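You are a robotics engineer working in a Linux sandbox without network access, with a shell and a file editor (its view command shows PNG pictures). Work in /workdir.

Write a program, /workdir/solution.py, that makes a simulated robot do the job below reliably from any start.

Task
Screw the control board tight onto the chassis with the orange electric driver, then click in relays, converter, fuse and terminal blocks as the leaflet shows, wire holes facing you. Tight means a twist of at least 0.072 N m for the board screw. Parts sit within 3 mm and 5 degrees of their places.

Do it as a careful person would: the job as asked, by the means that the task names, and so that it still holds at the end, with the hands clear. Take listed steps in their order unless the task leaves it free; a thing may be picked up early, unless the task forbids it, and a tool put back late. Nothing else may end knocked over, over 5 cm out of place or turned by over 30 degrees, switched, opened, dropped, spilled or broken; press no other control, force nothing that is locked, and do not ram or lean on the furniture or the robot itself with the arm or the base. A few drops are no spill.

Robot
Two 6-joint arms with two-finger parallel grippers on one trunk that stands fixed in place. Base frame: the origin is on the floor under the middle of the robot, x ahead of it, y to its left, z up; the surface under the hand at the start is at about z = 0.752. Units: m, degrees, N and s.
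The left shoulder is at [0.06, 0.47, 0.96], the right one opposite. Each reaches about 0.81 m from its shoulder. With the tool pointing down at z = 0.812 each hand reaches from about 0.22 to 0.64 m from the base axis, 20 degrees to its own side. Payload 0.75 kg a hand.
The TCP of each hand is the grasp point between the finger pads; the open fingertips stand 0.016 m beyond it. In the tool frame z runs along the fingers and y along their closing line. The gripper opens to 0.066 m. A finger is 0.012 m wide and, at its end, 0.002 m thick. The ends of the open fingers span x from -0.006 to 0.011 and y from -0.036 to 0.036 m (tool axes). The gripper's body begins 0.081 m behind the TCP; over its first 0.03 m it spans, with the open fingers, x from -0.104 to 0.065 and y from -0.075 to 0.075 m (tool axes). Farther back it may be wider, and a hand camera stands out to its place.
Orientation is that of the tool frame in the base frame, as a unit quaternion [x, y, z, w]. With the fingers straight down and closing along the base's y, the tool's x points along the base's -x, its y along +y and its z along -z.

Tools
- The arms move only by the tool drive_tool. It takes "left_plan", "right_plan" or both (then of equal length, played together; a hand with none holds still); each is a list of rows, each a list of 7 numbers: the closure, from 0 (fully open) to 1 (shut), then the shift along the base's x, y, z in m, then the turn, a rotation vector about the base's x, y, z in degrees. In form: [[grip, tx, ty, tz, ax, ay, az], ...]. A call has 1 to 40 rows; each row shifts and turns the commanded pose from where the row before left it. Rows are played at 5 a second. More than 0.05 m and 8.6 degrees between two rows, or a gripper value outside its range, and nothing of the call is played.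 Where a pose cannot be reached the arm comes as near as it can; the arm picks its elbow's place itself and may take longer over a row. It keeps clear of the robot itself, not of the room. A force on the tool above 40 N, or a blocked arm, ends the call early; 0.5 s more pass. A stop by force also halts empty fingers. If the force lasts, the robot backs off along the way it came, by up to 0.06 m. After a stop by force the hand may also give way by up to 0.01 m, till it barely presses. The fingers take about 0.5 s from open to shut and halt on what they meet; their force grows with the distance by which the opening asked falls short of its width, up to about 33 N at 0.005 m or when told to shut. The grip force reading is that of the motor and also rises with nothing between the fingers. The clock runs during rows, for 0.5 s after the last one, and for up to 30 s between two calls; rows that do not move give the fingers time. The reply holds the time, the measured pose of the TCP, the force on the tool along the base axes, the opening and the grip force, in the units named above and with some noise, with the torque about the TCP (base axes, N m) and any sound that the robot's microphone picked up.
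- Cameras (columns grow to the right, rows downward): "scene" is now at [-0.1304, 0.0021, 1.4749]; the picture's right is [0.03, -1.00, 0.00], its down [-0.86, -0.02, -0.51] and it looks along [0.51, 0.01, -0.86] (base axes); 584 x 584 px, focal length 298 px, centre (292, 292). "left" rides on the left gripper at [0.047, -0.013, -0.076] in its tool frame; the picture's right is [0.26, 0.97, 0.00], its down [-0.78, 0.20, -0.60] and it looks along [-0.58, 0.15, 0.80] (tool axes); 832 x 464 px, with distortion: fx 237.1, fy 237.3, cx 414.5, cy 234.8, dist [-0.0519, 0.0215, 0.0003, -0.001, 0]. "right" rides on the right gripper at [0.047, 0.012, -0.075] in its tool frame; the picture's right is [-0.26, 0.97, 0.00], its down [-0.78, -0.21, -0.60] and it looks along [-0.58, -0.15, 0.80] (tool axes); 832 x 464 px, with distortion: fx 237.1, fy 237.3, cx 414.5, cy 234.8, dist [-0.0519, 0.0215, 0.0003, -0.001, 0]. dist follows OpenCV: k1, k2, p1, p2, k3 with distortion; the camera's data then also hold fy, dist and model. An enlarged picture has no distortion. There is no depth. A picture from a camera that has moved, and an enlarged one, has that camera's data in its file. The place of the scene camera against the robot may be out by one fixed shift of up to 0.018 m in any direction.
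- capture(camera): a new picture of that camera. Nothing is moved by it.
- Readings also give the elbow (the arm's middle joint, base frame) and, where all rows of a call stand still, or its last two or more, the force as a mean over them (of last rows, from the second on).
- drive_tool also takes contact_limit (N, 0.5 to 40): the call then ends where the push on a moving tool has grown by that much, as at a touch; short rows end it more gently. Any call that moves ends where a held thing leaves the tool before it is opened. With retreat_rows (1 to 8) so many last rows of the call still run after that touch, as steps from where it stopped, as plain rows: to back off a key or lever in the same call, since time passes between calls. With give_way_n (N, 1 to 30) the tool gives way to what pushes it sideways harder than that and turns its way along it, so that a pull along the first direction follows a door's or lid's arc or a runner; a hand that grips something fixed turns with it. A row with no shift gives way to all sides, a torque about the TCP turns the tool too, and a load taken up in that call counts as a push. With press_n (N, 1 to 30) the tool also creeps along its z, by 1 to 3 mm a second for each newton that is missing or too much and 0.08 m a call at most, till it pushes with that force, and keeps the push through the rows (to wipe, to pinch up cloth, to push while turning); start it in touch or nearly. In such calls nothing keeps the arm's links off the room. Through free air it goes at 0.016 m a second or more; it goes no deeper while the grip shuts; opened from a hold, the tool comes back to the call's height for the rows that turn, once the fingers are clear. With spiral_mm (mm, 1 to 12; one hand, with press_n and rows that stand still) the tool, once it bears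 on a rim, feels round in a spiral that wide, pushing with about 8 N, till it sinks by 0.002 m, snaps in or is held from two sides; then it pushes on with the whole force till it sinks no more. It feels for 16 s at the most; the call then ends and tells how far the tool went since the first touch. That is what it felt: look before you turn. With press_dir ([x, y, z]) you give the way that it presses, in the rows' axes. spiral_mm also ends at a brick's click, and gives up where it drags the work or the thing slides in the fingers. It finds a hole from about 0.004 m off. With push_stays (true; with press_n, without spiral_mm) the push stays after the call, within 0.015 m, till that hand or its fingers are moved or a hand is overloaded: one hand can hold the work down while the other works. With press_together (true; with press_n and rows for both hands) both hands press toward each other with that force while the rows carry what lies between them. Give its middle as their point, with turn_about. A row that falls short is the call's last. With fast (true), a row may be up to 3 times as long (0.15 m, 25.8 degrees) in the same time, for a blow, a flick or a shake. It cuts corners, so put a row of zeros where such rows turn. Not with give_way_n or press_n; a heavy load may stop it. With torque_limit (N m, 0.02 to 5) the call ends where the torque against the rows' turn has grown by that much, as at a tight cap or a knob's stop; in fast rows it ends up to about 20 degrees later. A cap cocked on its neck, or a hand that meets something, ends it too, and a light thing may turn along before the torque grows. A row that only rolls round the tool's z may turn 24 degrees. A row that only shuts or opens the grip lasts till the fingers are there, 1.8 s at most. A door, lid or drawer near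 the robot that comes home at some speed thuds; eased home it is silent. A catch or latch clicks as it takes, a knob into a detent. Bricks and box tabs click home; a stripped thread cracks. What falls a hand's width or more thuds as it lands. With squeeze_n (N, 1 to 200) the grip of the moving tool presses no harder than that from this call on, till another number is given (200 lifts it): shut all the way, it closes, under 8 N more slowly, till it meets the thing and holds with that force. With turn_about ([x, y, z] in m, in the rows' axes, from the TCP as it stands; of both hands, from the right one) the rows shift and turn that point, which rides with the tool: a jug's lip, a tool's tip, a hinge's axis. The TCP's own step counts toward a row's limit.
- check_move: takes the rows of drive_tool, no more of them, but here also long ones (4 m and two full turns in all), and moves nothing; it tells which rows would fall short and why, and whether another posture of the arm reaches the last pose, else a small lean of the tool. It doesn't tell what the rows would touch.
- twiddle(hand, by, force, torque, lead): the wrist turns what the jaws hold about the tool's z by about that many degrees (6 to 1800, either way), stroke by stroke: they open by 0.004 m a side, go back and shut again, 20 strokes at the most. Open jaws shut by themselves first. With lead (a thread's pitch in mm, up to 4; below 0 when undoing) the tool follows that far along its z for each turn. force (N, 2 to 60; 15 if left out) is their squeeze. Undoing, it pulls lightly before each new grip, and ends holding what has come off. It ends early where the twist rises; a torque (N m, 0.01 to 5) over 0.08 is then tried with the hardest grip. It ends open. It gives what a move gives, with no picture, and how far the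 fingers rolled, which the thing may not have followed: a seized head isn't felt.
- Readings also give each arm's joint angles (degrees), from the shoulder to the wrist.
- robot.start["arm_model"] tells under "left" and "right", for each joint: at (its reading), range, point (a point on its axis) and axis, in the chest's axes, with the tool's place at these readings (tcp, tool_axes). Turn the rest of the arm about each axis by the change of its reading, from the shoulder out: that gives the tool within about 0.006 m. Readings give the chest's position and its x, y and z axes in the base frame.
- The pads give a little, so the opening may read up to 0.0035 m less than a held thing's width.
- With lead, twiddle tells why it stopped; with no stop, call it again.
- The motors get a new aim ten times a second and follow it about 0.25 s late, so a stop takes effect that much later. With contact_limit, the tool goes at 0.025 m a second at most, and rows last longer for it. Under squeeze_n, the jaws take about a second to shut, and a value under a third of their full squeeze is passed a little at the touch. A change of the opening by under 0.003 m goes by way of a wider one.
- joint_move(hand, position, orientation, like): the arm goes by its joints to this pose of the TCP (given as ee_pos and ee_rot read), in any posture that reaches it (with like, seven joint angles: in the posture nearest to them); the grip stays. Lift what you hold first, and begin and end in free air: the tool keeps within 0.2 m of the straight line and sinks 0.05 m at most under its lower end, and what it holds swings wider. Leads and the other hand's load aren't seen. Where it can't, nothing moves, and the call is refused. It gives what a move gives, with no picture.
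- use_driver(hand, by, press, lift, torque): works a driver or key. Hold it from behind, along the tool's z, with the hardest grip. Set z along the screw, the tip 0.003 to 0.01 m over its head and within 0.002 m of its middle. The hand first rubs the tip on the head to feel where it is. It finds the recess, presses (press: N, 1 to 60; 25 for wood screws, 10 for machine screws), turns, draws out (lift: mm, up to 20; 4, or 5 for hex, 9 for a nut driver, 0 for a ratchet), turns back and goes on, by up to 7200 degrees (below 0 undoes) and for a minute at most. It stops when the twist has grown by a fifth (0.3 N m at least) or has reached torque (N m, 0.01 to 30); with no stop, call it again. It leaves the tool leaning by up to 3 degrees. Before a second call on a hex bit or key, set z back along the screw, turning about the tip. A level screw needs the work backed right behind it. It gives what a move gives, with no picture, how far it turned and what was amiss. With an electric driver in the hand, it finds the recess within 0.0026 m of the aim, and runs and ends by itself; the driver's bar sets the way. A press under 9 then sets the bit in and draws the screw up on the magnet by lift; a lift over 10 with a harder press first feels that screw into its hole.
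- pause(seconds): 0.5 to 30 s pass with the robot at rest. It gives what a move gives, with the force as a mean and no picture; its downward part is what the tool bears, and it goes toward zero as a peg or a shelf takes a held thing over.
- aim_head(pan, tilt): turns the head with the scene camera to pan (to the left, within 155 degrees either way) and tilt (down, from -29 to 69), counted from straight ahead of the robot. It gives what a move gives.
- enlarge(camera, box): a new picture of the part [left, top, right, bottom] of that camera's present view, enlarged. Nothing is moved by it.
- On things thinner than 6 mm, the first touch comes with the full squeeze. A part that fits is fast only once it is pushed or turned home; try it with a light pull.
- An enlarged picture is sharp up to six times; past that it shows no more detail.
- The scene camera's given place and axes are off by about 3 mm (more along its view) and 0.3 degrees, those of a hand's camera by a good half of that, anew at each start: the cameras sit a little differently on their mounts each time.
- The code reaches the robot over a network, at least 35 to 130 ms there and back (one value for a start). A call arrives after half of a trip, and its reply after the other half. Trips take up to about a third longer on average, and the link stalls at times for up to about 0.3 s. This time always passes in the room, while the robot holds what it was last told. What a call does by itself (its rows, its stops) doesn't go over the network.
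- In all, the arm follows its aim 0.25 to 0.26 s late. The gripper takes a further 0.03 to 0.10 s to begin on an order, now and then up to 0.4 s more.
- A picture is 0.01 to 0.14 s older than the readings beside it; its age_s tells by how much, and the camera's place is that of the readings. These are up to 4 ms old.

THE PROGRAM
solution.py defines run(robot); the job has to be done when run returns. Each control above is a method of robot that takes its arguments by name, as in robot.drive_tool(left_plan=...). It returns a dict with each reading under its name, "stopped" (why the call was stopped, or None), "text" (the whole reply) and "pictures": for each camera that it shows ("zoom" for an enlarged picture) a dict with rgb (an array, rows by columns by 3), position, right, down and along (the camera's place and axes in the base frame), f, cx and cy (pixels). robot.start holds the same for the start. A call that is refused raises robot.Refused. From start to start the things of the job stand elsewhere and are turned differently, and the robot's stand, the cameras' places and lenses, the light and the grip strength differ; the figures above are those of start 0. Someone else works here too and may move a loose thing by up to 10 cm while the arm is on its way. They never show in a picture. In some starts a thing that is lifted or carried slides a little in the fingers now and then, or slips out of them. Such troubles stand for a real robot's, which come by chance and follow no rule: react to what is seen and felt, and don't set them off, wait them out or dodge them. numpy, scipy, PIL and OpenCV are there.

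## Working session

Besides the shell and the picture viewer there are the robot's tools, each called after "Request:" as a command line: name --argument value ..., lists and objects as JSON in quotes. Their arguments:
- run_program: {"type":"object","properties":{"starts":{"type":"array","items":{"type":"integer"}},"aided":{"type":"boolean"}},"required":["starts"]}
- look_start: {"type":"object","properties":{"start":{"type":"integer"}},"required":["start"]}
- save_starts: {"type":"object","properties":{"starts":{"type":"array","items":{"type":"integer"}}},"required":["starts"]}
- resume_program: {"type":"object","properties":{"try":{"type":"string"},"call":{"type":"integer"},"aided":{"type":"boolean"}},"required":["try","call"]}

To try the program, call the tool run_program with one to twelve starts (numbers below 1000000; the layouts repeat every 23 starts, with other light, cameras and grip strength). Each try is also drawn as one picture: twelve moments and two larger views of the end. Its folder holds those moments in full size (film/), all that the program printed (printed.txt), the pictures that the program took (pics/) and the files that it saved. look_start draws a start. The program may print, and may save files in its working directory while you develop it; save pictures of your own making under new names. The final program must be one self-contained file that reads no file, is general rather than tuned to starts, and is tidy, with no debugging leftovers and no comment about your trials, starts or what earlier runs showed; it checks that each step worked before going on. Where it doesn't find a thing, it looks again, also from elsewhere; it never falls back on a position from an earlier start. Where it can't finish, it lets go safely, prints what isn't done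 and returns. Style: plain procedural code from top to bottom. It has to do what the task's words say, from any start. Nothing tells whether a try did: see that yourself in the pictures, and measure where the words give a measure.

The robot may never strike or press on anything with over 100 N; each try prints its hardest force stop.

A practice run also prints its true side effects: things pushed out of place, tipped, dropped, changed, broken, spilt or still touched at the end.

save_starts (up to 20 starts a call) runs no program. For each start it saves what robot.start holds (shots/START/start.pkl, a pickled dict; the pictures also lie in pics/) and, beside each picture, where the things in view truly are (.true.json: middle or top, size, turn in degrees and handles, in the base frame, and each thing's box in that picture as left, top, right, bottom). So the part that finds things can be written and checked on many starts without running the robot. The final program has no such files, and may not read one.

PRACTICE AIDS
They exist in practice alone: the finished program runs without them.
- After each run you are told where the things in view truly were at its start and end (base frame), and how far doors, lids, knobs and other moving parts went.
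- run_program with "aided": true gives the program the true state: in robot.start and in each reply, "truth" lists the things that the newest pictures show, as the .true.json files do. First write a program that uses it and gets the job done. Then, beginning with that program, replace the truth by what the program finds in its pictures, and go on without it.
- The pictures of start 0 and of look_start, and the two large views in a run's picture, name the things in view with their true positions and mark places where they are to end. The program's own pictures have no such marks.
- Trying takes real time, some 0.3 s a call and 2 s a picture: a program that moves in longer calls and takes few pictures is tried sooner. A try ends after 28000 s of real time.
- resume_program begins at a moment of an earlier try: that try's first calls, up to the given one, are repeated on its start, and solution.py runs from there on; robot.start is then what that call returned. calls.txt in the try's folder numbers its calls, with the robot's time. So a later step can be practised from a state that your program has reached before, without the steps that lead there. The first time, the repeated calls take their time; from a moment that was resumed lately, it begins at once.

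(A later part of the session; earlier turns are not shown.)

```bash
cd /workdir && cat src/i_hand.py src/d_models.py
```

```text
# ------------------------------------------------------------------ taking and putting

def look_closely(job, arm, thing):
    """Find a thing anew from the hand's camera; returns the picture."""
    model, spot, blockers = thing["model"], middle_of(thing), blockers_for(job, [thing])
    room = around(spot, model["radius"] + 0.015)
    pictures = [hand_picture(job, arm, room), scene_picture(job, room)]
    start = search(pictures[:1], model, thing["frame"], spread((3, 3, 1), (0.5, 0.5, 3)), blockers, spot)
    best = judge(close_views(pictures, model, spot), model, start["frame"], blockers)
    note("close", thing["kind"], best["hits"], best["shown"], best["merit"], twist_between(thing["frame"], best["frame"], spot) / spread(1, 1))  # DEV
    if model["small"] and best["merit"] < 1.3:
        spots = [other for other in likely_spots(job, pictures[0], model, [thing]) if norm(other - spot) < 0.035]
        for other in [spot] + spots[:2]:
            found = match_near(job, pictures, model, other, blockers)
            note("  other", found["merit"], found["merit"] and twist_between(thing["frame"], found["frame"], spot) / spread(1, 1))  # DEV
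            if found["merit"] > best["merit"] + 0.12:
                best, thing["marks"] = found, np.zeros(2)
    for picture in pictures: sketch(job, picture, model, best["frame"], blockers)  # DEV
    if best["merit"] < 0.8:
        forget(job, thing)
        raise Trouble("the " + thing["kind"] + " isn't where it was seen")
    thing["frame"] = best["frame"]
    for picture in pictures if thing["kind"] in PARTS else ():
        read_marks(job, picture, thing)
    return pictures[0]


def inspect(job, thing):
    """Go and look at a thing from close by."""
    middle, blockers = middle_of(thing), blockers_for(job, [thing])
    for arm in sorted(job["arms"], key=lambda arm: norm(arm["shoulder"] - middle)):
        q = viewpoint(job, arm, middle, 0.18, (62, 75, 50, 40),
                      suits=lambda q: sees(arm, q, around(middle + Z * 0.008, 0.002), blockers))
        if q is not None:
            travel(job, arm, q)
            sight(job, arm)
            look_closely(job, arm, thing)
            return


def find_front(job, thing):
    """Look at a terminal block's long sides till it is clear which one has the wire holes."""
    middle, blockers = middle_of(thing), blockers_for(job, [thing])
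    for arm in sorted(job["arms"], key=lambda arm: norm(arm["shoulder"] - middle)):
        for front in (thing["frame"][:3, 0], -thing["frame"][:3, 0]):
            def suits(q):
                eye = (hand_frame(arm, q) @ arm["mount"])[:3, 3]
                return unit(eye - middle) @ front > 0.45 and sees(arm, q, around(middle + front * 0.007, 0.006), blockers)

            q = viewpoint(job, arm, middle, 0.18, (40, 52, 30), sorted(range(-135, 136, 15), key=abs), suits)
            if q is not None and thing["marks"][0] < 0.6:
                travel(job, arm, q)
                look_closely(job, arm, thing)
    if thing["marks"][0] < 0.3:
        raise Trouble("the wire holes of the " + thing["kind"] + " aren't to be seen")


def close_on(job, arm, thing, grip, width):
    """Shut the fingers on the thing and check that they hold it."""
    set_opening(job, arm, 0)
    hold = inverse(hand_frame(arm)) @ thing["frame"]
    note("opening", arm["opening"] * 1000, width * 1000, twist_between(inverse(grip), hold, PAD) / spread(1, 1))  # DEV
    least = 0.008 if skew_of(thing["kind"], grip) > 6 else width - 0.006
    if not least < arm["opening"] < width + 0.002:
        set_opening(job, arm, opening_for(max(width, arm["opening"])))
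        glide(job, arm, backed_off(thing["kind"], hand_frame(arm)), learn=False)
        raise Trouble("the fingers didn't close on the " + thing["kind"] + " as they should")
    arm["hold"] = nudged(inverse(grip), twist_between(inverse(grip), hold, PAD) * [1, 0, 1, 0, 1, 0], PAD)
    arm["load"], arm["width"], arm["first hold"] = thing, min(width, arm["opening"] + 0.002), arm["hold"]


def take(job, plan):
    """Go to the thing, look at it, grip and lift it. Returns False, with an empty hand, if it lies otherwise than
    the plan has it."""
    thing, arm, grip, kind = plan["thing"], plan["arm"], plan["grip"], plan["thing"]["kind"]
    planned = thing["frame"] @ grip
    near = joints_for(arm, planned)
    travel(job, arm, joints_for(arm, backed_off(kind, planned), near), opening_for(plan["width"], plan["wide"]))
    make_room(job, arm, near)
    sight(job, arm)
    picture = look_closely(job, arm, thing)
    change = twist_between(planned, thing["frame"] @ grip)
    if norm(change[:3]) > 0.012 or norm(change[3:]) > np.radians(12):
        return False
    thing["tried"].append(planned)
    glide(job, arm, backed_off(kind, thing["frame"] @ grip, 0.4))
    model, point, blockers = thing["model"], carry(thing["frame"] @ grip, PAD), blockers_for(job, [thing])
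    pictures = [picture, hand_picture(job, arm, around(middle_of(thing), model["radius"] + 0.005))]
    found = fit(pictures, model, thing["frame"], spread(2, (1, 1, 2)), (10, 7, 5, 3), blockers, point)
    last = fit(pictures[1:], model, found["frame"], spread(0.3, 0.3), (4, 3), blockers, point)
    note("near", found["hits"], found["share"], last["share"], twist_between(thing["frame"], found["frame"], point) / spread(1, 1))  # DEV
    sketch(job, pictures[1], model, last["frame"], blockers)  # DEV
    if last["share"] < 0.2 and last["shown"] > 15:
        return False
    thing["frame"] = last["frame"]
    if thing["home"] is None:
        thing["home"] = thing["frame"]
    if point[2] - lowest_point(model, thing["frame"]) < 0.009:
        settle(job, arm, shifted(thing["frame"] @ grip, Z * 0.004), 1.3 * MM)
        push(job, arm, thing["frame"] @ grip, 0.3)
    else:
        settle(job, arm, thing["frame"] @ grip, 1.3 * MM)
    close_on(job, arm, thing, grip, plan["width"])
    glide(job, arm, shifted(thing["frame"] @ grip, Z * (0.08 if kind == "driver" else 0.035)), learn=False)
    if skew_of(kind, grip) >= 6:
        measure_load(job, arm)
    return True


def make_room(job, arm, q):
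    """Send the other arm away if it is close to this posture."""
    other = other_arm(job, arm)
    if not other["load"] and clearance(arm, q, present_shape(arm), packed(arm_solids(other))) < 0.02:
        park(job, other)


def load_frame(arm):
    return hand_frame(arm) @ arm["hold"]


def hand_for(arm, frame, above=0.0):
    """The hand's frame that has its load at this frame, or so much above it."""
    return shifted(frame, Z * above) @ inverse(arm["hold"])


def load_views(job, arm, cameras, point, reach):
    """Pictures of this part of the load from the head and from these arms' cameras, all in the hand's frame."""
    point = carry(load_frame(arm), point)
    room = around(point, reach)
    pictures = [scene_picture(job, room)]
    pictures += [hand_picture(job, each, room, 700 if each is arm else 1100) for each in cameras if each]
    to_hand = inverse(hand_frame(arm))
    views = [dict(picture, frame=to_hand @ picture["frame"]) for picture in pinned(job, pictures, point)]
    return views, placed(blockers_for(job, [arm["load"]]), to_hand)


def measure_load(job, arm, watcher=None):
    """See how the load truly sits in the hand; returns its frame."""
    thing, model, hold = arm["load"], arm["load"]["model"], arm["hold"]
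    views, blockers = load_views(job, arm, (watcher, arm), model["middle"], model["radius"] + 0.008)
    if thing["kind"] in PARTS:
        views = close_views(views, model, carry(hold, model["middle"]))
    swing = min(0.02 / model["radius"], 1) ** 0.5
    usual = spread((1.2, 0.8, 1.2), np.array([2, 3, 2]) * swing)
    found = search(views, model, hold, usual, blockers, PAD, 5 if thing["kind"] == "screw" else 2)
    if found["share"] < 0.7:
        guesses = [(hold, spread((4, 0.8, 4), (1, 14 * swing, 1)))]
        guesses += [(arm["first hold"], usual)] if thing["kind"] == "screw" else []
        guesses += [(hold @ upright(0 * Z, yaw), spread(2, 4))
                    for yaw in (-50, -32, -15, 15, 32, 50) if thing["kind"] in PARTS]
        least = 1.35 * found["score"] + 3
        for start, sigma in guesses:
            other = search(views, model, start, sigma, blockers, PAD, 2 if len(guesses) > 2 else 6)
            if other["score"] > least and gap(PAD[None], packed(placed(model["solids"], other["frame"]))) < 5 * MM:
                found, least = other, other["score"]
    note("load", found["hits"], found["share"], twist_between(arm["hold"], found["frame"], PAD) / spread(1, 1), "tip", (found["frame"] - arm["hold"])[:3, 3] * 1000)  # DEV
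    for view in views: sketch(job, view, model, found["frame"], blockers)  # DEV
    if found["hits"] > 10 and found["share"] > 0.38:
        arm["hold"] = found["frame"]
    return load_frame(arm)


def measure_tip(job, arm, watcher):
    """Make sure of where the driver's tip is, from close by."""
    model, hold = arm["load"]["model"], arm["hold"]
    views, blockers = load_views(job, arm, [watcher], Z * 0.015, 0.03)
    found = fit(views, model, hold, spread(1, 0.2), (12, 8, 6, 4, 3), blockers)
    note("tip", found["hits"], found["share"], (found["frame"] - arm["hold"])[:3, 3] * 1000)  # DEV
    for view in views: sketch(job, view, model, found["frame"], blockers)  # DEV
    if found["share"] > 0.5:
        arm["hold"] = found["frame"]


def watch(job, arm, hand, point):
    """Bring the other hand's camera to bear on the point at which this one will work; returns that arm or None."""
    other, kind = other_arm(job, arm), arm["load"]["kind"]
    postures = [joints_for(arm, frame, arm["q"]) for frame in (hand, backed_off(kind, hand))]
    busy = [box for q in postures if q is not None for box in arm_solids(arm, q)]
    blockers = blockers_for(job, [arm["load"]]) + placed(gripper_solids(arm), hand)
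    shape, points = hand_shape(other, 0.066), around(point + Z * 0.008, 0.006)

    def suits(q):
        return clearance(other, q, shape, packed(busy)) > 0.025 and sees(other, q, points, blockers)

    eye = (hand_frame(other) @ other["mount"])[:3, 3]
    if norm(eye - point) > 0.27 or unit(eye - point)[2] > 0.7 or other["opening"] < 0.06 or not suits(other["q"]):
        q = viewpoint(job, other, point, 0.2, (30, 40, 22, 52), suits=suits)
        if q is None:
            park(job, other)
            return None
        travel(job, other, q)
        sight(job, other)
    return other


def seat_for_load(room, arm, seats):
    """The effort of the easiest of these frames for the load as it sits in the hand, and that frame."""
    for spare in mm(4, 9):
        cost, seat = best_seat(room, arm, inverse(arm["hold"]), arm["width"], [shifted(s, Z * spare) for s in seats])
        if cost < OUT_OF_REACH:
            break
    return cost, shifted(seat, -Z * spare)


def bring_over(job, arm, seats, depth=0.0, watched=True):
    """Carry the load to just over the easiest of the seats, which lie so deep under their mouth, and measure it there.
    Returns that seat and the arm that looks on."""
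    thing = arm["load"]
    room, grip = room_for(job, thing), inverse(arm["hold"])
    cost, seat = seat_for_load(room, arm, seats)
    if cost >= OUT_OF_REACH:
        postures = [(joints_for(arm, seat @ grip), seat) for seat in seats]
        _, seat = min([(q, seat) for q, seat in postures if q is not None
                       and clearance(arm, q, hand_shape(arm, arm["opening"]), room["obstacles"]) > -3 * MM],
                      key=lambda entry: strain(entry[0]), default=(None, None))
    q = None if seat is None else joints_for(arm, hand_for(arm, seat, depth + 0.022), joints_for(arm, seat @ grip))
    if q is None:
        raise Trouble("the " + thing["kind"] + " doesn't sit well in the hand")
    travel(job, arm, q)
    watcher = watch(job, arm, seat @ grip, seat[:3, 3] + Z * depth) if watched else None
    if not thing["model"]["small"]:
        sight(job, arm)
        measure_load(job, arm, watcher)
    height = depth + (0.019 if thing["kind"] == "screw" else 0.008)
    glide(job, arm, hand_for(arm, seat, height))
    sight(job, arm)
    before = load_frame(arm)
    if norm(twist_between(before, measure_load(job, arm, watcher)) / spread(3, 5)) > 1:
        glide(job, arm, hand_for(arm, seat, height))
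        measure_load(job, arm, watcher)
    return seat, watcher


def feel_in(job, arm, watcher, mouth, slack):
    """Dab the load at a hole, each time where that most likely is, till it sinks in."""
    steps = np.arange(-3, 3.01, 0.2) * MM
    offsets = np.array([(x, y, 0) for x in steps for y in steps])
    apart = norm(offsets[:, None] - offsets)
    chance = (1 + (norm(offsets) / MM) ** 2) ** -2.0
    for dab in range(18):
        target = shifted(mouth, offsets[(np.exp(-apart ** 2 / (slack ** 2 + 0.5 * MM ** 2)) @ chance).argmax()])
        if dab % 3 == 2:
            glide(job, arm, hand_for(arm, target, 0.019 - 0.004 * (dab % 2)))
            measure_load(job, arm, watcher)
        settle(job, arm, hand_for(arm, target, 0.003), 1.5 * MM)
        push(job, arm, hand_for(arm, target, -1.5 * MM), 1.2)
        tip = (load_frame(arm) - mouth)[:3, 3]
        note("dab", dab, (target - mouth)[:2, 3] * 1000, tip * 1000)  # DEV
        if tip[2] < -1.0 * MM:
            push(job, arm, hand_for(arm, shifted(mouth, tip * [0.5, 0.5, 0]), -4 * MM), 1.5)
            note("deeper", (load_frame(arm) - mouth)[:3, 3] * 1000)  # DEV
            if (load_frame(arm) - mouth)[2, 3] < -2.3 * MM:
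                return
        chance *= 1 - 0.8 * np.exp(-(norm((offsets - tip)[:, :2]) / slack) ** 2)
    raise Trouble("the " + arm["load"]["kind"] + " doesn't go in")


def stir_in(job, arm, watcher, mouth):
    """Bear down on a socket with the part and stir, till it sinks in."""
    for x, y in ((0, 0), (0, 0), (1.5, 0), (-1.5, 0), (0, 1.5), (0, -1.5)):
        target = shifted(mouth, mm(x, y, 0))
        settle(job, arm, hand_for(arm, target, 0.004), 1.5 * MM)
        push(job, arm, hand_for(arm, target, -2.5 * MM), 6, 2, 3.5 * MM)
        note("stir", x, y, (load_frame(arm) - mouth)[:3, 3] * 1000)  # DEV
        if (load_frame(arm) - mouth)[2, 3] < -1.8 * MM or has_clicked(job):
            return
        glide(job, arm, hand_for(arm, mouth, 0.008), learn=False)
        measure_load(job, arm, watcher)
    raise Trouble("the " + arm["load"]["kind"] + " doesn't go in")


def has_clicked(job):
    """Whether a part has been heard to snap in, and not to pop out again."""
    return job["heard"].rfind("snap") > job["heard"].rfind("pop")


def let_go(job, arm, wide=True):
    """Open the fingers and draw the hand back; returns what it held."""
    thing, hand = arm["load"], hand_frame(arm)
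    thing["frame"], arm["load"] = load_frame(arm), None
    set_opening(job, arm, opening_for(arm["width"], wide))
    ways_out = [backed_off(thing["kind"], hand), shifted(hand, -0.05 * hand[:3, 2]), backed_off(thing["kind"], hand, 0.5)]
    reachable = [frame for frame in ways_out if line_joints(arm, arm["q"], frame)]
    glide(job, arm, (reachable + ways_out)[0], 0.07, learn=False)
    return thing


def put_down(job, arm, frames):
    seat, _ = bring_over(job, arm, frames, watched=False)
    make_room(job, arm, arm["q"])
    push(job, arm, hand_for(arm, seat, -MM), 0.8, 2)
    if (load_frame(arm) - seat)[2, 3] > 6 * MM:
        job["bare"][norm(bench_grid(4 * MM, seat[2, 3]) - seat[:3, 3]) < 0.03] = 0
        raise Trouble("the " + arm["load"]["kind"] + " doesn't come down to the bench there")
    let_go(job, arm)["tried"] = []


def way_in_hand(arm):
    return {"cost": 0, "thing": arm["load"], "arm": arm, "grip": inverse(arm["hold"]), "width": arm["width"], "stop": None}


def fetch(job, kind, seats):
    """Get a loose thing of this kind into a hand that can bring it to one of the seats; returns that arm."""
    for tries in range(7):
        if not loose_things(job, kind):
            hunt(job, kind)
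        things = loose_things(job, kind)
        if "terminal" in kind and things[0]["marks"][0] < 0.6:
            find_front(job, things[0])
        plan = plan_fetch(job, [ways_to_take(job, thing) for thing in things], seats)
        if plan is None and tries:
            for thing in things:
                forget(job, thing)
            raise Trouble("no hand can get at the " + kind)
        if plan is None:
            inspect(job, things[0])
        elif take(job, plan):
            if skew_of(kind, plan["grip"]) >= 6:
                plan = plan_fetch(job, [[way_in_hand(plan["arm"])]], seats)
            if plan is None:
                break
            if plan["stop"] is None:
                return plan["arm"]
            put_down(job, plan["arm"], [plan["stop"]])
    raise Trouble("the " + kind + " doesn't come into a hand the right way")


# ------------------------------------------------------------------ what the things look like (sizes in mm)

# Colour under even light, and how much its brightness counts beside its hue.
COLOURS = {"mat": ((95, 130, 168), 0.2), "board": ((28, 130, 58), 0.15), "white": ((230, 228, 226), 0.7),
           "black": ((24, 24, 25), 0.5), "teal": ((72, 117, 108), 0.3), "steel": ((118, 125, 142), 0.3),
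           "yellow": ((210, 170, 32), 0.1), "green": ((62, 125, 52), 0.2), "grey": ((112, 114, 120), 0.3),
           "orange": ((190, 85, 26), 0.1), "blue": ((32, 68, 150), 0.2), "red": ((160, 28, 32), 0.1),
           "tray": ((48, 47, 50), 0.4), "pale": ((190, 190, 190), 0.25), "paper": ((212, 209, 205), 0.2),
           "metal": ((150, 150, 152), POLISHED)}
MAT = 0.74
DECK_FRONT, DECK_TOP = 0.195, 0.828     # the plate that carries the arms

# Colour, size and socket height of the parts as they sit on the board: x away from the robot, y to its left.
PARTS = {"blue relay": ("blue", (28, 21, 35), 10), "yellow relay": ("yellow", (28, 21, 35), 10),
         "converter": ("pale", (25, 40, 18), 8), "fuse": ("red", (12, 28, 26), 11),
         "green terminal block": ("green", (14, 40, 22), 9), "grey terminal block": ("grey", (14, 26, 22), 9),
         "orange terminal block": ("orange", (14, 20, 22), 9)}
# The leaflet's plan, in its order.
SOCKETS = [("blue relay", 48.3, 56.3), ("yellow relay", 48.3, 19), ("yellow relay", 48.3, -19),
           ("blue relay", 48.3, -56.3), ("converter", -1.8, 58.1), ("fuse", -1.8, -55.3),
           ("green terminal block", -57, 48), ("grey terminal block", -57, -6), ("orange terminal block", -57, -52.2)]
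SOCKET_FLOOR = 2.7
SCREW_HOLES = [(63, 100), (-63, 100), (63, -100), (-63, -100)]
PINS = [(18, -100), (18, 100)]
WEIGHTS = {"board": 2.0, "driver": 2.5}
HANDLED = ("board", "driver", "screw", *PARTS)


def mm(*numbers):
    return np.array(numbers, float) * MM


def new_model(edges, solids, colour, middle, size, rests):
    """middle and size tell where the colour is; rests are the ways that it can lie: (turn, height of the middle
    over the ground, degrees round the vertical after which it looks the same)."""
    edges = np.vstack(edges)
    return {"edges": edges, "solids": solids, "colour": colour, "middle": mm(*middle), "size": size * MM,
            "small": size < 50, "radius": norm(edges[:, AT] - mm(*middle)).max(), "rests": rests}


def board_model():
    edges, solids = [rectangle_edges(0 * Z, mm(150, 220), "board", 40)], [solid(mm(0, 0, -1.6), mm(150, 220, 1.6))]
    for x, y in SCREW_HOLES + PINS:
        edges += [circle_edges(mm(x, y, 0.1), 5.1 * MM, "white", 32),
                  circle_edges(mm(x, y, 0.1), 3 * MM, "white", 24, -1)]
    for kind, x, y in SOCKETS:
        colour, size, height = PARTS[kind]
        size = mm(size[0] + 4.6, size[1] + 4.6, height)
        edges.append(box_edges(mm(x, y, 0), size, colour if "terminal" in kind else "black", (8, 8, 2)))
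        solids.append(solid(mm(x, y, 0), size))
    edges.append(rectangle_edges(mm(-2, 0, 28), mm(9.3, 34.4), "yellow", 6))
    solids += [solid(mm(-2, 0, 0), mm(13, 34.4, 28)), solid(mm(-2, 0, 0), mm(27, 24, 22))]
    return new_model(edges, solids, "board", (0, 0, 0), 185, [(np.eye(3), 21.6, 360)])


def chassis_model():
    edges = [box_edges(mm(0, 0, -12), mm(228, 307, 12), "black", (30, 30, 0)),
             rectangle_edges(0 * Z, mm(220.6, 300.4), "teal", 30),
             box_edges(0 * Z, mm(170, 250, 11.8), "steel", (30, 30, 0))]
    solids = [solid(mm(0, 0, -12), mm(228, 307, 12))]
    for a in (1, -1):
        solids += [solid(mm(a * 83.8, 0, 0), mm(2.4, 250, 11.8)), solid(mm(0, a * 123.8, 0), mm(170, 2.4, 11.8))]
        for b in (1, -1):
            for foot, size in ((mm(a * 91.9, b * 90, 0), mm(11.3, 23.4, 6.6)),
                               (mm(a * 60, b * 131.8, 0), mm(23.4, 11.3, 6.6))):
                edges.append(box_edges(foot, size, "white", (4, 4, 0)))
                solids.append(solid(foot, size))
            solids.append(solid(mm(a * 102, b * 142, 0), mm(8, 8, 2)))
    edges += [circle_edges(mm(x, y, 18.5), 2.16 * MM, "black", 12) for x, y in SCREW_HOLES]
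    solids += [solid(mm(x, y, 0), mm(9, 9, 18.3)) for x, y in SCREW_HOLES]
    solids += [solid(mm(x, y, 0), mm(6, 6, 27)) for x, y in PINS]
    return new_model(edges, solids, "steel", (0, 0, 0), 220, [(np.eye(3), 12, 180)])


def box_model(colour, size, topples=False):
    x, y, z = size
    rests = [(np.eye(3), z / 2, 180)] + topples * [(turn(Y, 90), x / 2, 180), (turn(X, 90), y / 2, 180)]
    return new_model([box_edges(0 * Z, mm(*size), colour, 10 if topples else 24, topples)], [solid(0 * Z, mm(*size))],
                     colour, (0, 0, z / 2), norm(size) * 0.7, rests)


def holder_model():
    """The driver stands in the hole at +y, a hand screwdriver in the other one."""
    model = box_model("black", (70, 190, 70))
    model["solids"].append(solid(mm(0, -43, 0), mm(36, 36, 198)))
    return model


def tray_model(x, y):
    solids = [solid(0 * Z, mm(x, y, 4))]
    for side in (-1, 1):
        solids += [solid(mm(side * (x - 5) / 2, 0, 0), mm(5, y, 8)), solid(mm(0, side * (y - 5) / 2, 0), mm(x, 5, 8))]
    rim = box_edges(mm(0, 0, 4.3), mm(x, y, 4.7), "black", (16, 30, 0))
    return new_model([rim], solids, "tray", (0, 0, 4), (x + y) / 2, [(np.eye(3), 4, 180)])


def rest_model():
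    """A plate with two rails, on which the board waits."""
    solids = [solid(0 * Z, mm(121, 161, 3))] + [solid(mm(0, y, 0), mm(118, 12, 20)) for y in (-66, 66)]
    return new_model([box_edges(0 * Z, mm(121, 161, 3), "black", (24, 24, 0))], solids, "black", (0, 0, 3), 140,
                     [(np.eye(3), 3, 180)])


def leaflet_model():
    """A sheet that leans back from its lower edge."""
    up = turn(Y, 30) @ Z
    edges = [rectangle_edges(up * 0.1485 + Z * 0.006, mm(297, 420), "white", 40, axes=(up, Y, np.cross(up, Y)))]
    solids = [(pose(up * 0.1485 + mm(6, 0, 2), turn(Y, 30)), mm(6, 212, 152)), solid(mm(150, 0, 0), mm(80, 424, 190))]
    return new_model(edges, solids, "paper", (74, 0, 135), 380, [(np.eye(3), 135, 360)])


def screw_model():
    """The tip is the origin."""
    profile = [(0, 0), (2.1, 0), (2.45, 0.5), (2.45, 16), (4.5, 16), (4.5, 18.5), (3.2, 20), (0, 20)]
    solids = [solid(0 * Z, mm(3.4, 3.4, 16)), solid(mm(0, 0, 16), mm(6.4, 6.4, 3))]
    edges = turned_edges(profile, "metal", 30, sides=32)
    edges[norm(edges[:, :2]) < 3 * MM, LIGHT] = THREADED
    return new_model([edges], solids, "metal", (0, 0, 12), 15, [(np.eye(3), 12, 1), (turn(Y, 82), 4, 360)])


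def driver_model():
    """The tip of the bit is the origin."""
    handle = [(0, 112), (0.1, 112), (3, 112.8), (5.2, 115), (6, 118), (6, 214), (5.2, 217), (3, 219.2), (0.1, 220),
              (0, 220)]
    bit = [(0, 0), (0.6, 0), (3, 6), (3, 22), (3.5, 22), (3.5, 84)]
    solids = [solid(0 * Z, mm(1, 1, 86)), solid(mm(0, 0, 86), mm(24, 24, 26)), solid(mm(-5, 0, 98.0), mm(51.1, 7.7, 8.3)),
              solid(mm(0, 0, 114), mm(38, 38, 104))]
    edges = [turned_edges(handle, "orange", 36, 15 * MM), turned_edges(bit, "metal", 60),
             box_edges(mm(-22.0, 0, 98.0), mm(17.1, 7.7, 8.3), "red", 4),
             *(rectangle_edges(way * 21.1 * MM + Z * 0.158, mm(27, 64.5), "black", 10, axes=(X, Z, way)) for way in (Y, -Y))]
    return new_model(edges, solids, "orange", (0, 0, 166), 75,
                     [(np.eye(3), 172, 360), (turn(X, 90), 21, 360), (turn(X, -90), 21, 360)])


def finger_outline(opening, back):
    """The four long edges of both fingers, at these distances from the tips: [finger, edge, distance, xyz]."""
    tips = np.array([[-1.4, -0.1, 15.7], [8.2, -0.1, 15.7], [-1.4, 2.8, 15.7], [8.2, 2.8, 15.7]]) * MM
    slopes = np.array([[-0.348, 0.095, -1], [0.28, 0.095, -1], [-0.3, 0.403, -1], [0.213, 0.403, -1]])
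    finger = tips[:, None] + slopes[:, None] * np.asarray(back)[:, None] + Y * opening / 2
    return np.array([finger, finger * [1, -1, 1]])


def finger_model(opening):
    edges = []
    for finger in finger_outline(opening, mm(0, 32)):
        edges += [line_edge(*finger[0], X, -Z, -Z, "black", 16), line_edge(*finger[3], -X, -Z, -Z, "black", 16),
                  line_edge(finger[0, 0] + X * MM, finger[1, 0] - X * MM, -Z, -Z, -Z, "black", 6)]
    return {"edges": np.vstack(edges)}


# In the order in which they are looked for.
MODELS = {"chassis": chassis_model(), "holder": holder_model(), "driver": driver_model(), "leaflet": leaflet_model(),
          "board": board_model(), "board rest": rest_model(),
          "terminal tray": tray_model(80.5, 230), "relay tray": tray_model(126, 260),
          "screw plate": box_model("grey", (40, 130, 12)),
          **{kind: box_model(*PARTS[kind][:2], True) for kind in PARTS}, "screw": screw_model()}
```

```bash
cd /workdir && cat src/h_plan.py src/e_look.py
```

```text
# ------------------------------------------------------------------ choosing grips

PAD = mm(3.4, 0, 11)        # where the pads bear on a thing, in the tool frame
OUT_OF_REACH = 100.0


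def grip_frame(point, spin, pitch):
    return pose(point, turn(Z, spin) @ turn(Y, 180 - pitch)) @ pose(-PAD)


def lowest_point(model, frame):
    return min(corners(box)[:, 2].min() for box in placed(model["solids"], frame))


def from_above(hand):
    """Whether the fingers point down well enough, and close about level."""
    return hand[2, 2] < -0.48 and abs(hand[2, 1]) < 0.2


def ground_under(job, thing):
    """The height of what a thing lies on."""
    point = middle_of(thing)
    return max([MAT] + [centre[2, 3] + half[2] for centre, half in solids_of(standing(job, [thing]))
                        if centre[2, 3] + half[2] < point[2] + 3 * MM
                        and np.all(np.abs(carry(inverse(centre), point))[:2] < half[:2])])


def grips_for(kind, frame, ground=MAT):
    """The ways to hold a thing that lies at frame: the tool frame in the thing's frame, and the width held."""
    spins, pitches = range(0, 360, 90), np.arange(-180, 180, 7.5)
    if kind == "driver":
        grips = [(grip_frame(mm(0, 0, height), spin, pitch), 0.042)
                 for height in (135, 165, 195) for spin in spins for pitch in (45, 55, 65, 75, 85, 95)]
        return [grip for grip in grips if lean_of(frame) < 20 or from_above(frame @ grip[0])]
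    if kind == "board":
        point, widths, pitches = mm(-2, 0, 19), (34.4, 27), np.arange(-57, 58, 3)
    elif kind == "screw":
        point, widths, spins = mm(0, 0, 17.3), (9, 9), range(0, 360, 30)
    else:
        _, size, socket = PARTS[kind]
        point, widths = mm(0, 0, min(max(socket + 9, size[2] - 12), size[2] - 3.5)), (size[1], size[0])
    tips, grips = finger_outline(0, [0]).reshape(-1, 3), []
    for spin in spins:
        for pitch in pitches:
            grip = grip_frame(point if abs(pitch) < 70 or kind == "screw" else MODELS[kind]["middle"], spin, pitch)
            if from_above(frame @ grip):
                rise = max(ground + 1.2 * MM - carry(frame @ grip, tips)[:, 2].min(), 0)
                grips.append((shifted(grip, frame[2, :3] * rise), widths[spin % 180 == 90] * MM))
    return grips


def skew_grips(thing):
    """Grips near the top of a small thing from any side, for one that is hard to reach: the fingers turn it as they
    close, or hold it askew."""
    frame, screw = thing["frame"], thing["kind"] == "screw"
    points = corners(solids_of([thing])[0])
    top = carry(frame, mm(0, 0, 20.6)) if screw else np.r_[points.mean(0)[:2], points[:, 2].max() - 4 * MM]
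    level = frame[:2, np.abs(frame[2, :3]).argmin()]
    grips = []
    for spin in np.arange(0, 360, 10) + np.degrees(np.arctan2(level[1], level[0])):
        width = 9 * MM if screw else np.ptp(points @ turn(Z, spin)[:, 1])
        grips += [(inverse(frame) @ grip_frame(top, spin, pitch), width) for pitch in (0, 15, *range(27, 61, 3))]
    return [] if screw and lean_of(frame) > 25 else grips


def skew_of(kind, grip):
    """By how many degrees a grip misses being square to a part's faces."""
    return np.degrees(np.arccos(min(np.abs(grip[:3, 1]).max(), 1))) if kind in PARTS else 0


def opening_for(width, wide=True):
    """How far the fingers open to take a thing of that width, or to leave it in a narrow place."""
    return min(width + (0.024 if width > 0.041 else 0.012 if wide else 0.005), 0.066)


def backed_off(kind, hand, share=1.0):
    """Where the hand waits before it grips, and after it has let go."""
    return shifted(hand, share * (-0.07 * hand[:3, 2] if kind == "driver" else 0.055 * unit(Z - hand[:3, 2])))


def strain(q):
    """How poorly an arm works in a posture: stretched out, folded up, the wrist straight or wound up."""
    beyond = np.maximum([(q[1] - 64) / 4, (60 - q[2]) / 22, (q[2] - 140) / 15, (30 - abs(q[4])) / 10], 0)
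    return beyond @ beyond + (q[3] / 110) ** 4 + (q[5] / 160) ** 4


def crowding(hand):
    """How much a hand at this frame crowds the robot's own body, which the arm won't do."""
    axis = hand[:3, 3] - np.outer(np.linspace(0, HAND, 9), hand[:3, 2])
    return max((0.06 - norm(np.maximum(axis[:, ::2] - [DECK_FRONT, DECK_TOP], 0)).min()) / 0.006, 0) ** 2


def room_for(job, thing, extra=()):
    """What effort() needs to know, and its memory."""
    return {"kind": thing["kind"], "obstacles": packed(solids_of(standing(job, [thing])) + list(extra)), "known": {}}


def effort(room, arm, hand, opening):
    """How hard it is for the arm to work with its hand at this frame."""
    key = arm["name"], opening, (hand.round(4) + 0.0).tobytes()
    if key not in room["known"]:
        room["known"][key] = OUT_OF_REACH
        postures = [joints_for(arm, hand, spare=1)]
        for frame in (backed_off(room["kind"], hand), shifted(hand, Z * (0.08 if room["kind"] == "driver" else 0.04))):
            postures.append(None if postures[-1] is None else joints_for(arm, frame, postures[0], 0.3))
        if postures[-1] is not None and np.ptp(postures, axis=0).max() < 50:
            shape = hand_shape(arm, opening)
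            free = min(clearance(arm, q, shape, room["obstacles"]) - spare for q, spare in zip(postures, mm(0, 6)))
            if free > 0.5 * MM:
                narrow = max(1.5 - free / (4 * MM), 0) ** 2 + crowding(hand)
                heavy = max(3 - strength_left(arm, postures[0], WEIGHTS.get(room["kind"], 0)) / 0.03, 0) ** 2
                room["known"][key] = strain(postures[0]) + narrow + heavy + 1 + hand[2, 2]
    return room["known"][key]


def best_seat(room, arm, grip, width, seats):
    """The effort of the easiest of these frames for a thing held by this grip, and that frame."""
    efforts = [effort(room, arm, seat @ grip, opening_for(width, False)) for seat in seats]
    return min(efforts), seats[np.argmin(efforts)]


def ways_to_take(job, thing, extra=()):
    """Each arm and grip that can take the thing as it lies, the easiest first."""
    kind, frame, small, ways = thing["kind"], thing["frame"], thing["model"]["small"], []
    room = room_for(job, thing, [*extra, *([] if small else solids_of([thing]))])
    square, skew = grips_for(kind, frame, ground_under(job, thing)), skew_grips(thing) if small else []
    for grips, wide, drawback in ((square, True, 0), (skew, True, 2), (square, False, 2), (skew, False, 3.5)):
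        for grip, width in [] if any(way["cost"] < drawback + 1 for way in ways) else grips:
            for arm in job["arms"]:
                cost = effort(room, arm, frame @ grip, opening_for(width, wide))
                if cost < OUT_OF_REACH:
                    failures = sum(norm(twist_between(frame @ grip, tried)[3:]) < 0.45 for tried in thing["tried"])
                    ways.append({"cost": cost + drawback + skew_of(kind, grip) / 15 + failures, "thing": thing,
                                 "arm": arm, "grip": grip, "width": width, "wide": wide, "stop": None})
    return sorted(ways, key=lambda way: way["cost"])


def cheapest(ways, onward, limit=OUT_OF_REACH):
    """The way for which its own cost and onward(way) are least together, or None; ways are sorted by cost."""
    best = None
    for way in ways:
        if way["cost"] >= limit:
            break
        cost = way["cost"] + onward(way)
        if cost < limit:
            best, limit = dict(way, cost=cost), cost
    return best


def free_spots(job):
    """A few bare places on the mat that both hands reach as well as may be."""
    grid = bench_grid(4 * MM, MAT)
    free = cv2.distanceTransform(job["bare"] * job["bench"], cv2.DIST_L2, 5) * 4 * MM
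    for thing in standing(job):
        if thing["kind"] in HANDLED and thing["model"]["small"]:
            free = np.minimum(free, norm((grid - middle_of(thing))[..., :2]) - thing["model"]["radius"])
    far = np.max([norm((grid - arm["shoulder"])[..., :2]) for arm in job["arms"]], 0)
    far += 3 * np.maximum(DECK_FRONT + 0.14 - grid[..., 0], 0)
    drawback, spots = np.where(free > 0.03, far - 3 * np.minimum(free, 0.05), np.inf), []
    while len(spots) < 7 and drawback.min() < np.inf:
        spots.append(grid.reshape(-1, 3)[drawback.argmin()])
        drawback[norm(grid - spots[-1]) < 0.07] = np.inf
    return spots


def stops_for(job, thing):
    """Frames on the bare mat at which a small thing can be put down for a while: one list for each side that it can
    lie on, upright first."""
    if thing["kind"] == "screw":
        sides = [np.eye(3)] + [thing["frame"][:3, :3]] * int(lean_of(thing["frame"]) > 45)
    else:
        sides = [np.eye(3), *(turn(axis, 90) for axis in (X, -X, Y, -Y)), turn(X, 180)]
    stops, spots = [], free_spots(job)
    for side in sides:
        lying = pose(rotation=side) @ pose(-thing["model"]["middle"])
        lying = shifted(lying, -Z * lowest_point(thing["model"], lying))
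        stops.append([upright(spot, yaw) @ lying for spot in spots for yaw in range(0, 360, 30)])
    return stops


def plan_with_stop(job, room, ways, seats):
    """The best way to put a thing down so that a new grip, or the other hand, takes it nearer to its seat."""
    thing, best = ways[0]["thing"], None
    for stops in filter(None, stops_for(job, thing)):
        finishes = [{"cost": best_seat(room, arm, grip, width, seats)[0], "arm": arm, "grip": grip, "width": width}
                    for grip, width in grips_for(thing["kind"], stops[0]) for arm in job["arms"]]
        finishes.sort(key=lambda way: way["cost"])
        able = [way for way in ways if from_above(stops[0] @ way["grip"])]
        for stop in stops if able else ():
            def there(way):
                return effort(room, way["arm"], shifted(stop, Z * 0.003) @ way["grip"], opening_for(way["width"]))

            finish = cheapest(finishes, there, best["cost"] if best else 20)
            onward = finish["cost"] if finish else 26 + lean_of(stop) / 15 - 2 * norm(twist_between(thing["frame"], stop))
            way = cheapest(able, there, (best["cost"] if best else OUT_OF_REACH) - onward)
            best = dict(way, cost=way["cost"] + onward, stop=stop) if way else best
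        if best and best["cost"] < 20:
            break
    return best


def plan_fetch(job, choices, seats):
    """The best of the ways, which come as one list for each thing, to get a thing to one of the seats; it may have
    to be put down on the way; None if there is none. A skew grip is planned no further than the taking."""
    plans, choices = [], sorted(filter(None, choices), key=lambda ways: ways[0]["cost"])
    for ways in choices:
        room = room_for(job, ways[0]["thing"])
        square = [way for way in ways if skew_of(room["kind"], way["grip"]) < 6]
        plans.append(cheapest(square, lambda way: best_seat(room, way["arm"], way["grip"], way["width"], seats)[0]))
        plans += [dict(way, cost=way["cost"] + 6) for way in ways[:1]
                  if skew_of(room["kind"], way["grip"]) >= 6 and not way["arm"]["load"]]
    if choices and not any(plan and plan["cost"] < 7 for plan in plans):
        ways = [way for way in choices[0] if skew_of(room["kind"], way["grip"]) < 6 or way["arm"]["load"]]
        plans.append(plan_with_stop(job, room_for(job, choices[0][0]["thing"]), ways, seats) if ways else None)
    best = min(filter(None, plans), key=lambda plan: plan["cost"] + 3 * (plan["stop"] is not None), default=None)
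    if best: note("plan", best["thing"]["kind"], middle_of(best["thing"]), best["arm"]["name"], "cost", best["cost"], "pitch", 180 - lean_of(best["thing"]["frame"] @ best["grip"]), "width", best["width"], "skew", skew_of(best["thing"]["kind"], best["grip"]), "stop", None if best["stop"] is None else (best["stop"][:3, 3], lean_of(best["stop"])))  # DEV
    return best


# ------------------------------------------------------------------ taking pictures

def given_frame(shot):
    axes = np.c_[shot["right"], shot["down"], shot["along"]]
    return pose(shot["position"], Rotation.from_matrix(axes).as_matrix())


def as_picture(shot, frame, gains=1.0):
    free = np.zeros(shot["rgb"].shape[:2], np.uint8)
    free[4:-4, 4:-4] = 255
    return {"rgb": (shot["rgb"] * gains).astype(np.float32), "free": free, "frame": frame, "f": shot["f"],
            "centre": np.array([shot["cx"], shot["cy"]]) - 0.5}


def colour_distance(tones, colour):
    return norm((tones - tone(COLOURS[colour][0])) * np.float32([COLOURS[colour][1], 1, 1]))


def mat_gains(rgb):
    """The factors that give the bench's mat its proper colour, or None where too little of it shows."""
    pixels = rgb[::4, ::4].reshape(-1, 3).astype(np.float32)
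    gains = np.ones(3)
    for limit in (0.3, 0.15):
        mat = colour_distance(tone(pixels * gains), "mat") < limit
        if mat.mean() < 0.04:
            return None
        gains = COLOURS["mat"][0] / np.median(pixels[mat], 0)
    return gains


def zoom_box(view, points, focal):
    """The part of a camera's view that holds the points and is enlarged to this focal length at most."""
    whole = np.array(view["free"].shape[::-1])
    pixels = np.clip(project(view, points), 0, whole)
    size = whole * np.clip((np.ptp(pixels, axis=0) / whole).max(), max(view["f"] / focal, 1 / 6), 1)
    corner = np.clip((pixels.min(0) + pixels.max(0) - size) / 2, 0, whole - size)
    return np.r_[corner, corner + size].round(2).tolist()


def around(points, reach):
    """Points that lie this far from the given ones, to all six sides."""
    return (np.reshape(points, (-1, 1, 3)) + np.vstack([np.eye(3), -np.eye(3)]) * reach).reshape(-1, 3)


def corners(box):
    return carry(box[0], np.array([(a, b, c) for a in (-1, 1) for b in (-1, 1) for c in (-1, 1)]) * box[1])


def paint(mask, picture, points, value):
    """Fill the outline that the points have in the picture, if they lie before the camera."""
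    if carry(inverse(picture["frame"]), points)[:, 2].min() > 2 * MM:
        pixels = np.clip(project(picture, points), -2e4, 2e4).round().astype(np.int32)
        cv2.fillConvexPoly(mask, cv2.convexHull(pixels), value)
    return mask


def mask_arm(picture, arm):
    hand = hand_frame(arm)
    for finger in finger_outline(arm["opening"], mm(0, 80)):
        paint(picture["free"], picture, carry(hand, around(finger, 1.5 * MM)), 0)
    for box in placed(gripper_solids(arm), hand) + link_solids(arm, arm["q"]):
        paint(picture["free"], picture, corners(box), 0)


def scene_picture(job, points):
    view = job["scene"]
    shot = job["robot"].enlarge(camera="scene", box=zoom_box(view, points, 1800))["pictures"]["zoom"]
    picture = as_picture(shot, view["frame"], job["gains"])
    for arm in job["arms"]:
        mask_arm(picture, arm)
    return picture


def hand_picture(job, arm, points=None, focal=700):
    """A picture from a hand's camera, the whole view or the part round the points, with the fingers masked."""
    view = dict(arm["view"], frame=hand_frame(arm) @ arm["mount"])
    box = [0, 0, *view["free"].shape[::-1]] if points is None else zoom_box(view, points, focal)
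    shot = job["robot"].enlarge(camera=arm["name"], box=box)["pictures"]["zoom"]
    arm["q"] = sharpen_joints(arm, arm["q"], given_frame(shot) @ inverse(arm["given mount"]))
    if arm["gains"] is None:
        arm["gains"] = mat_gains(shot["rgb"])
    picture = as_picture(shot, hand_frame(arm) @ arm["mount"], 1.0 if arm["gains"] is None else arm["gains"])
    picture["whole"] = picture["free"].copy()
    for finger in finger_outline(arm["opening"], mm(0, 75)):
        paint(picture["free"], picture, carry(hand_frame(arm), around(finger, 1.2 * MM)), 0)
    mask_arm(picture, other_arm(job, arm))
    return picture


def standing(job, but=()):
    """The things whose places are known and that no hand holds."""
    out = [*but, *(arm["load"] for arm in job["arms"])]
    return [thing for thing in job["things"] if thing["frame"] is not None and not any(thing is o for o in out)]


def solids_of(things):
    return [box for thing in things for box in placed(thing["model"]["solids"], thing["frame"])]


def load_solids(arm, q=None):
    return placed(arm["load"]["model"]["solids"], hand_frame(arm, q) @ arm["hold"]) if arm["load"] else []


def gripper_solids(arm):
    """Camera, rail, bracket and motor in the tool frame."""
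    return [solid(mm(52, -12.5 * arm["side"], -98), mm(28, 30, 33)), solid(mm(2, 0, -125), mm(64, 150, 44)),
            solid(mm(-66, 0, -135), mm(76, 50, 52)), solid(mm(0, 0, -215), mm(80, 80, 90))]


def finger_solids(opening):
    solids = []
    for near, far in ((0, 10), (10, 24), (24, 45), (45, 70)):
        for finger in finger_outline(opening, mm(near, far)).reshape(2, -1, 3):
            low, high = finger.min(0) - Z * 0.027 * (far == 70), finger.max(0)
            solids.append((pose((low + high) / 2), (high - low) / 2))
    return solids


def link_solids(arm, q):
    points = chain(arm, q)[2]
    solids = []
    for start, end in ((points[1], points[2]), (points[2], points[3])):
        along, across = unit(end - start), turn(Z, q[0])[:, 1]
        solids.append((pose((start + end) / 2, np.c_[np.cross(across, along), across, along]), mm(40, 45, 175)))
    return solids


def arm_solids(arm, q=None):
    q = arm["q"] if q is None else q
    return placed(gripper_solids(arm) + finger_solids(arm["opening"]), hand_frame(arm, q)) + link_solids(arm, q)


def other_arm(job, arm):
    return job["arms"][arm is job["arms"][0]]


def hand_doubt(arm):
    """Standard deviations of the hand's true frame."""
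    slope = error_slope(arm)
    return np.sqrt(np.diag(slope @ arm["doubt"] @ slope.T) + spread(0.7, 0.2) ** 2)


def landmarks(job, loose=False, but=()):
    """The edges of the chassis and of what sits on it, as one model; if asked, also of the loose board and parts."""
    marks = [thing for thing in standing(job, but) if thing["kind"] == "chassis"
             or thing["kind"] in ("board", *PARTS) and (loose or thing["seat"])]
    return {"edges": np.vstack([moved_edges(thing["model"]["edges"], thing["frame"]) for thing in marks]),
            "solids": blockers_for(job)}


def blockers_for(job, but=()):
    """All that may hide something from a camera."""
    solids = solids_of(standing(job, but))
    for arm in job["arms"]:
        solids += [] if any(arm["load"] is thing for thing in but) else load_solids(arm)
    return solids


def sight(job, arm):
    """Learn where the hand truly is from the known things in its camera; tells whether that worked."""
    picture = hand_picture(job, arm)
    hand, doubt, world = hand_frame(arm), hand_doubt(arm), landmarks(job)

    def refined(start):
        return fit([picture], world, start["frame"], spread(10, 3), (4, 3), (), hand[:3, 3])

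    found = refined(fit([picture], world, np.eye(4), 2 * doubt, (12, 8, 6, 5), (), hand[:3, 3]))
    if found["share"] < 0.65 or doubt[3:].max() > np.radians(0.5):
        doubt = np.maximum(doubt, spread(4, 0.8))
        other = refined(search([picture], landmarks(job, True), np.eye(4), doubt, (), hand[:3, 3], 5))
        note("sight again", found["hits"], other["hits"])  # DEV
        found = other if other["hits"] > found["hits"] else found
    good = found["hits"] > 40 and found["share"] > 0.5
    good = good and learn_error(arm, inverse(found["frame"]) @ hand, found["covariance"])
    note("sight", arm["name"], found["hits"], found["share"], good, twist_between(hand, inverse(found["frame"]) @ hand) / spread(1, 1), twist_between(hand, hand_frame(arm))[:3] * 1000)  # DEV
    sketch(job, picture, world, found["frame"])  # DEV
    return good


def pinned(job, pictures, point):
    """The pictures with their frames corrected by the known things that they show round a point, without those in
    which that fails. The chassis has some play in its fixture, so over the seated board only that counts."""
    board, good = things_of(job, "board")[0], []
    over_board = board["seat"] and norm(point[:2] - board["frame"][:2, 3]) < 0.15
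    world = landmarks(job, but=things_of(job, "chassis") if over_board else ())
    for picture in pictures:
        found = fit([picture], world, np.eye(4), spread(0.7, 0.15), (8, 5, 3, 3), (), point)
        if found["share"] < 0.6:
            other = search([picture], world, np.eye(4), spread(2, 0.4), (), point)
            found = other if other["hits"] > 1.2 * found["hits"] else found
        note("pin", found["hits"], found["share"], twist_between(np.eye(4), found["frame"], point) / spread(1, 1))  # DEV
        if found["hits"] > 25 and found["share"] > 0.45:
            good.append(dict(picture, frame=inverse(found["frame"]) @ picture["frame"]))
        elif found["shown"] < 120:
            good.append(picture)
    return good or pictures


def learn_mount(arm, pictures):
    """Find where the camera truly sits on the hand from the fingers in its pictures."""
    views = [dict(picture, frame=arm["given mount"], free=picture["whole"]) for picture in pictures]
    found = fit(views, finger_model(arm["opening"]), np.eye(4), spread(1.5, 0.12), (14, 10, 8, 6, 4, 3))
    note("mount", arm["name"], found["hits"], found["share"], twist_between(np.eye(4), found["frame"]) / spread(1, 1))  # DEV
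    if found["share"] > 0.4:
        arm["mount"] = inverse(found["frame"]) @ arm["given mount"]
    return found["share"] > 0.4
```

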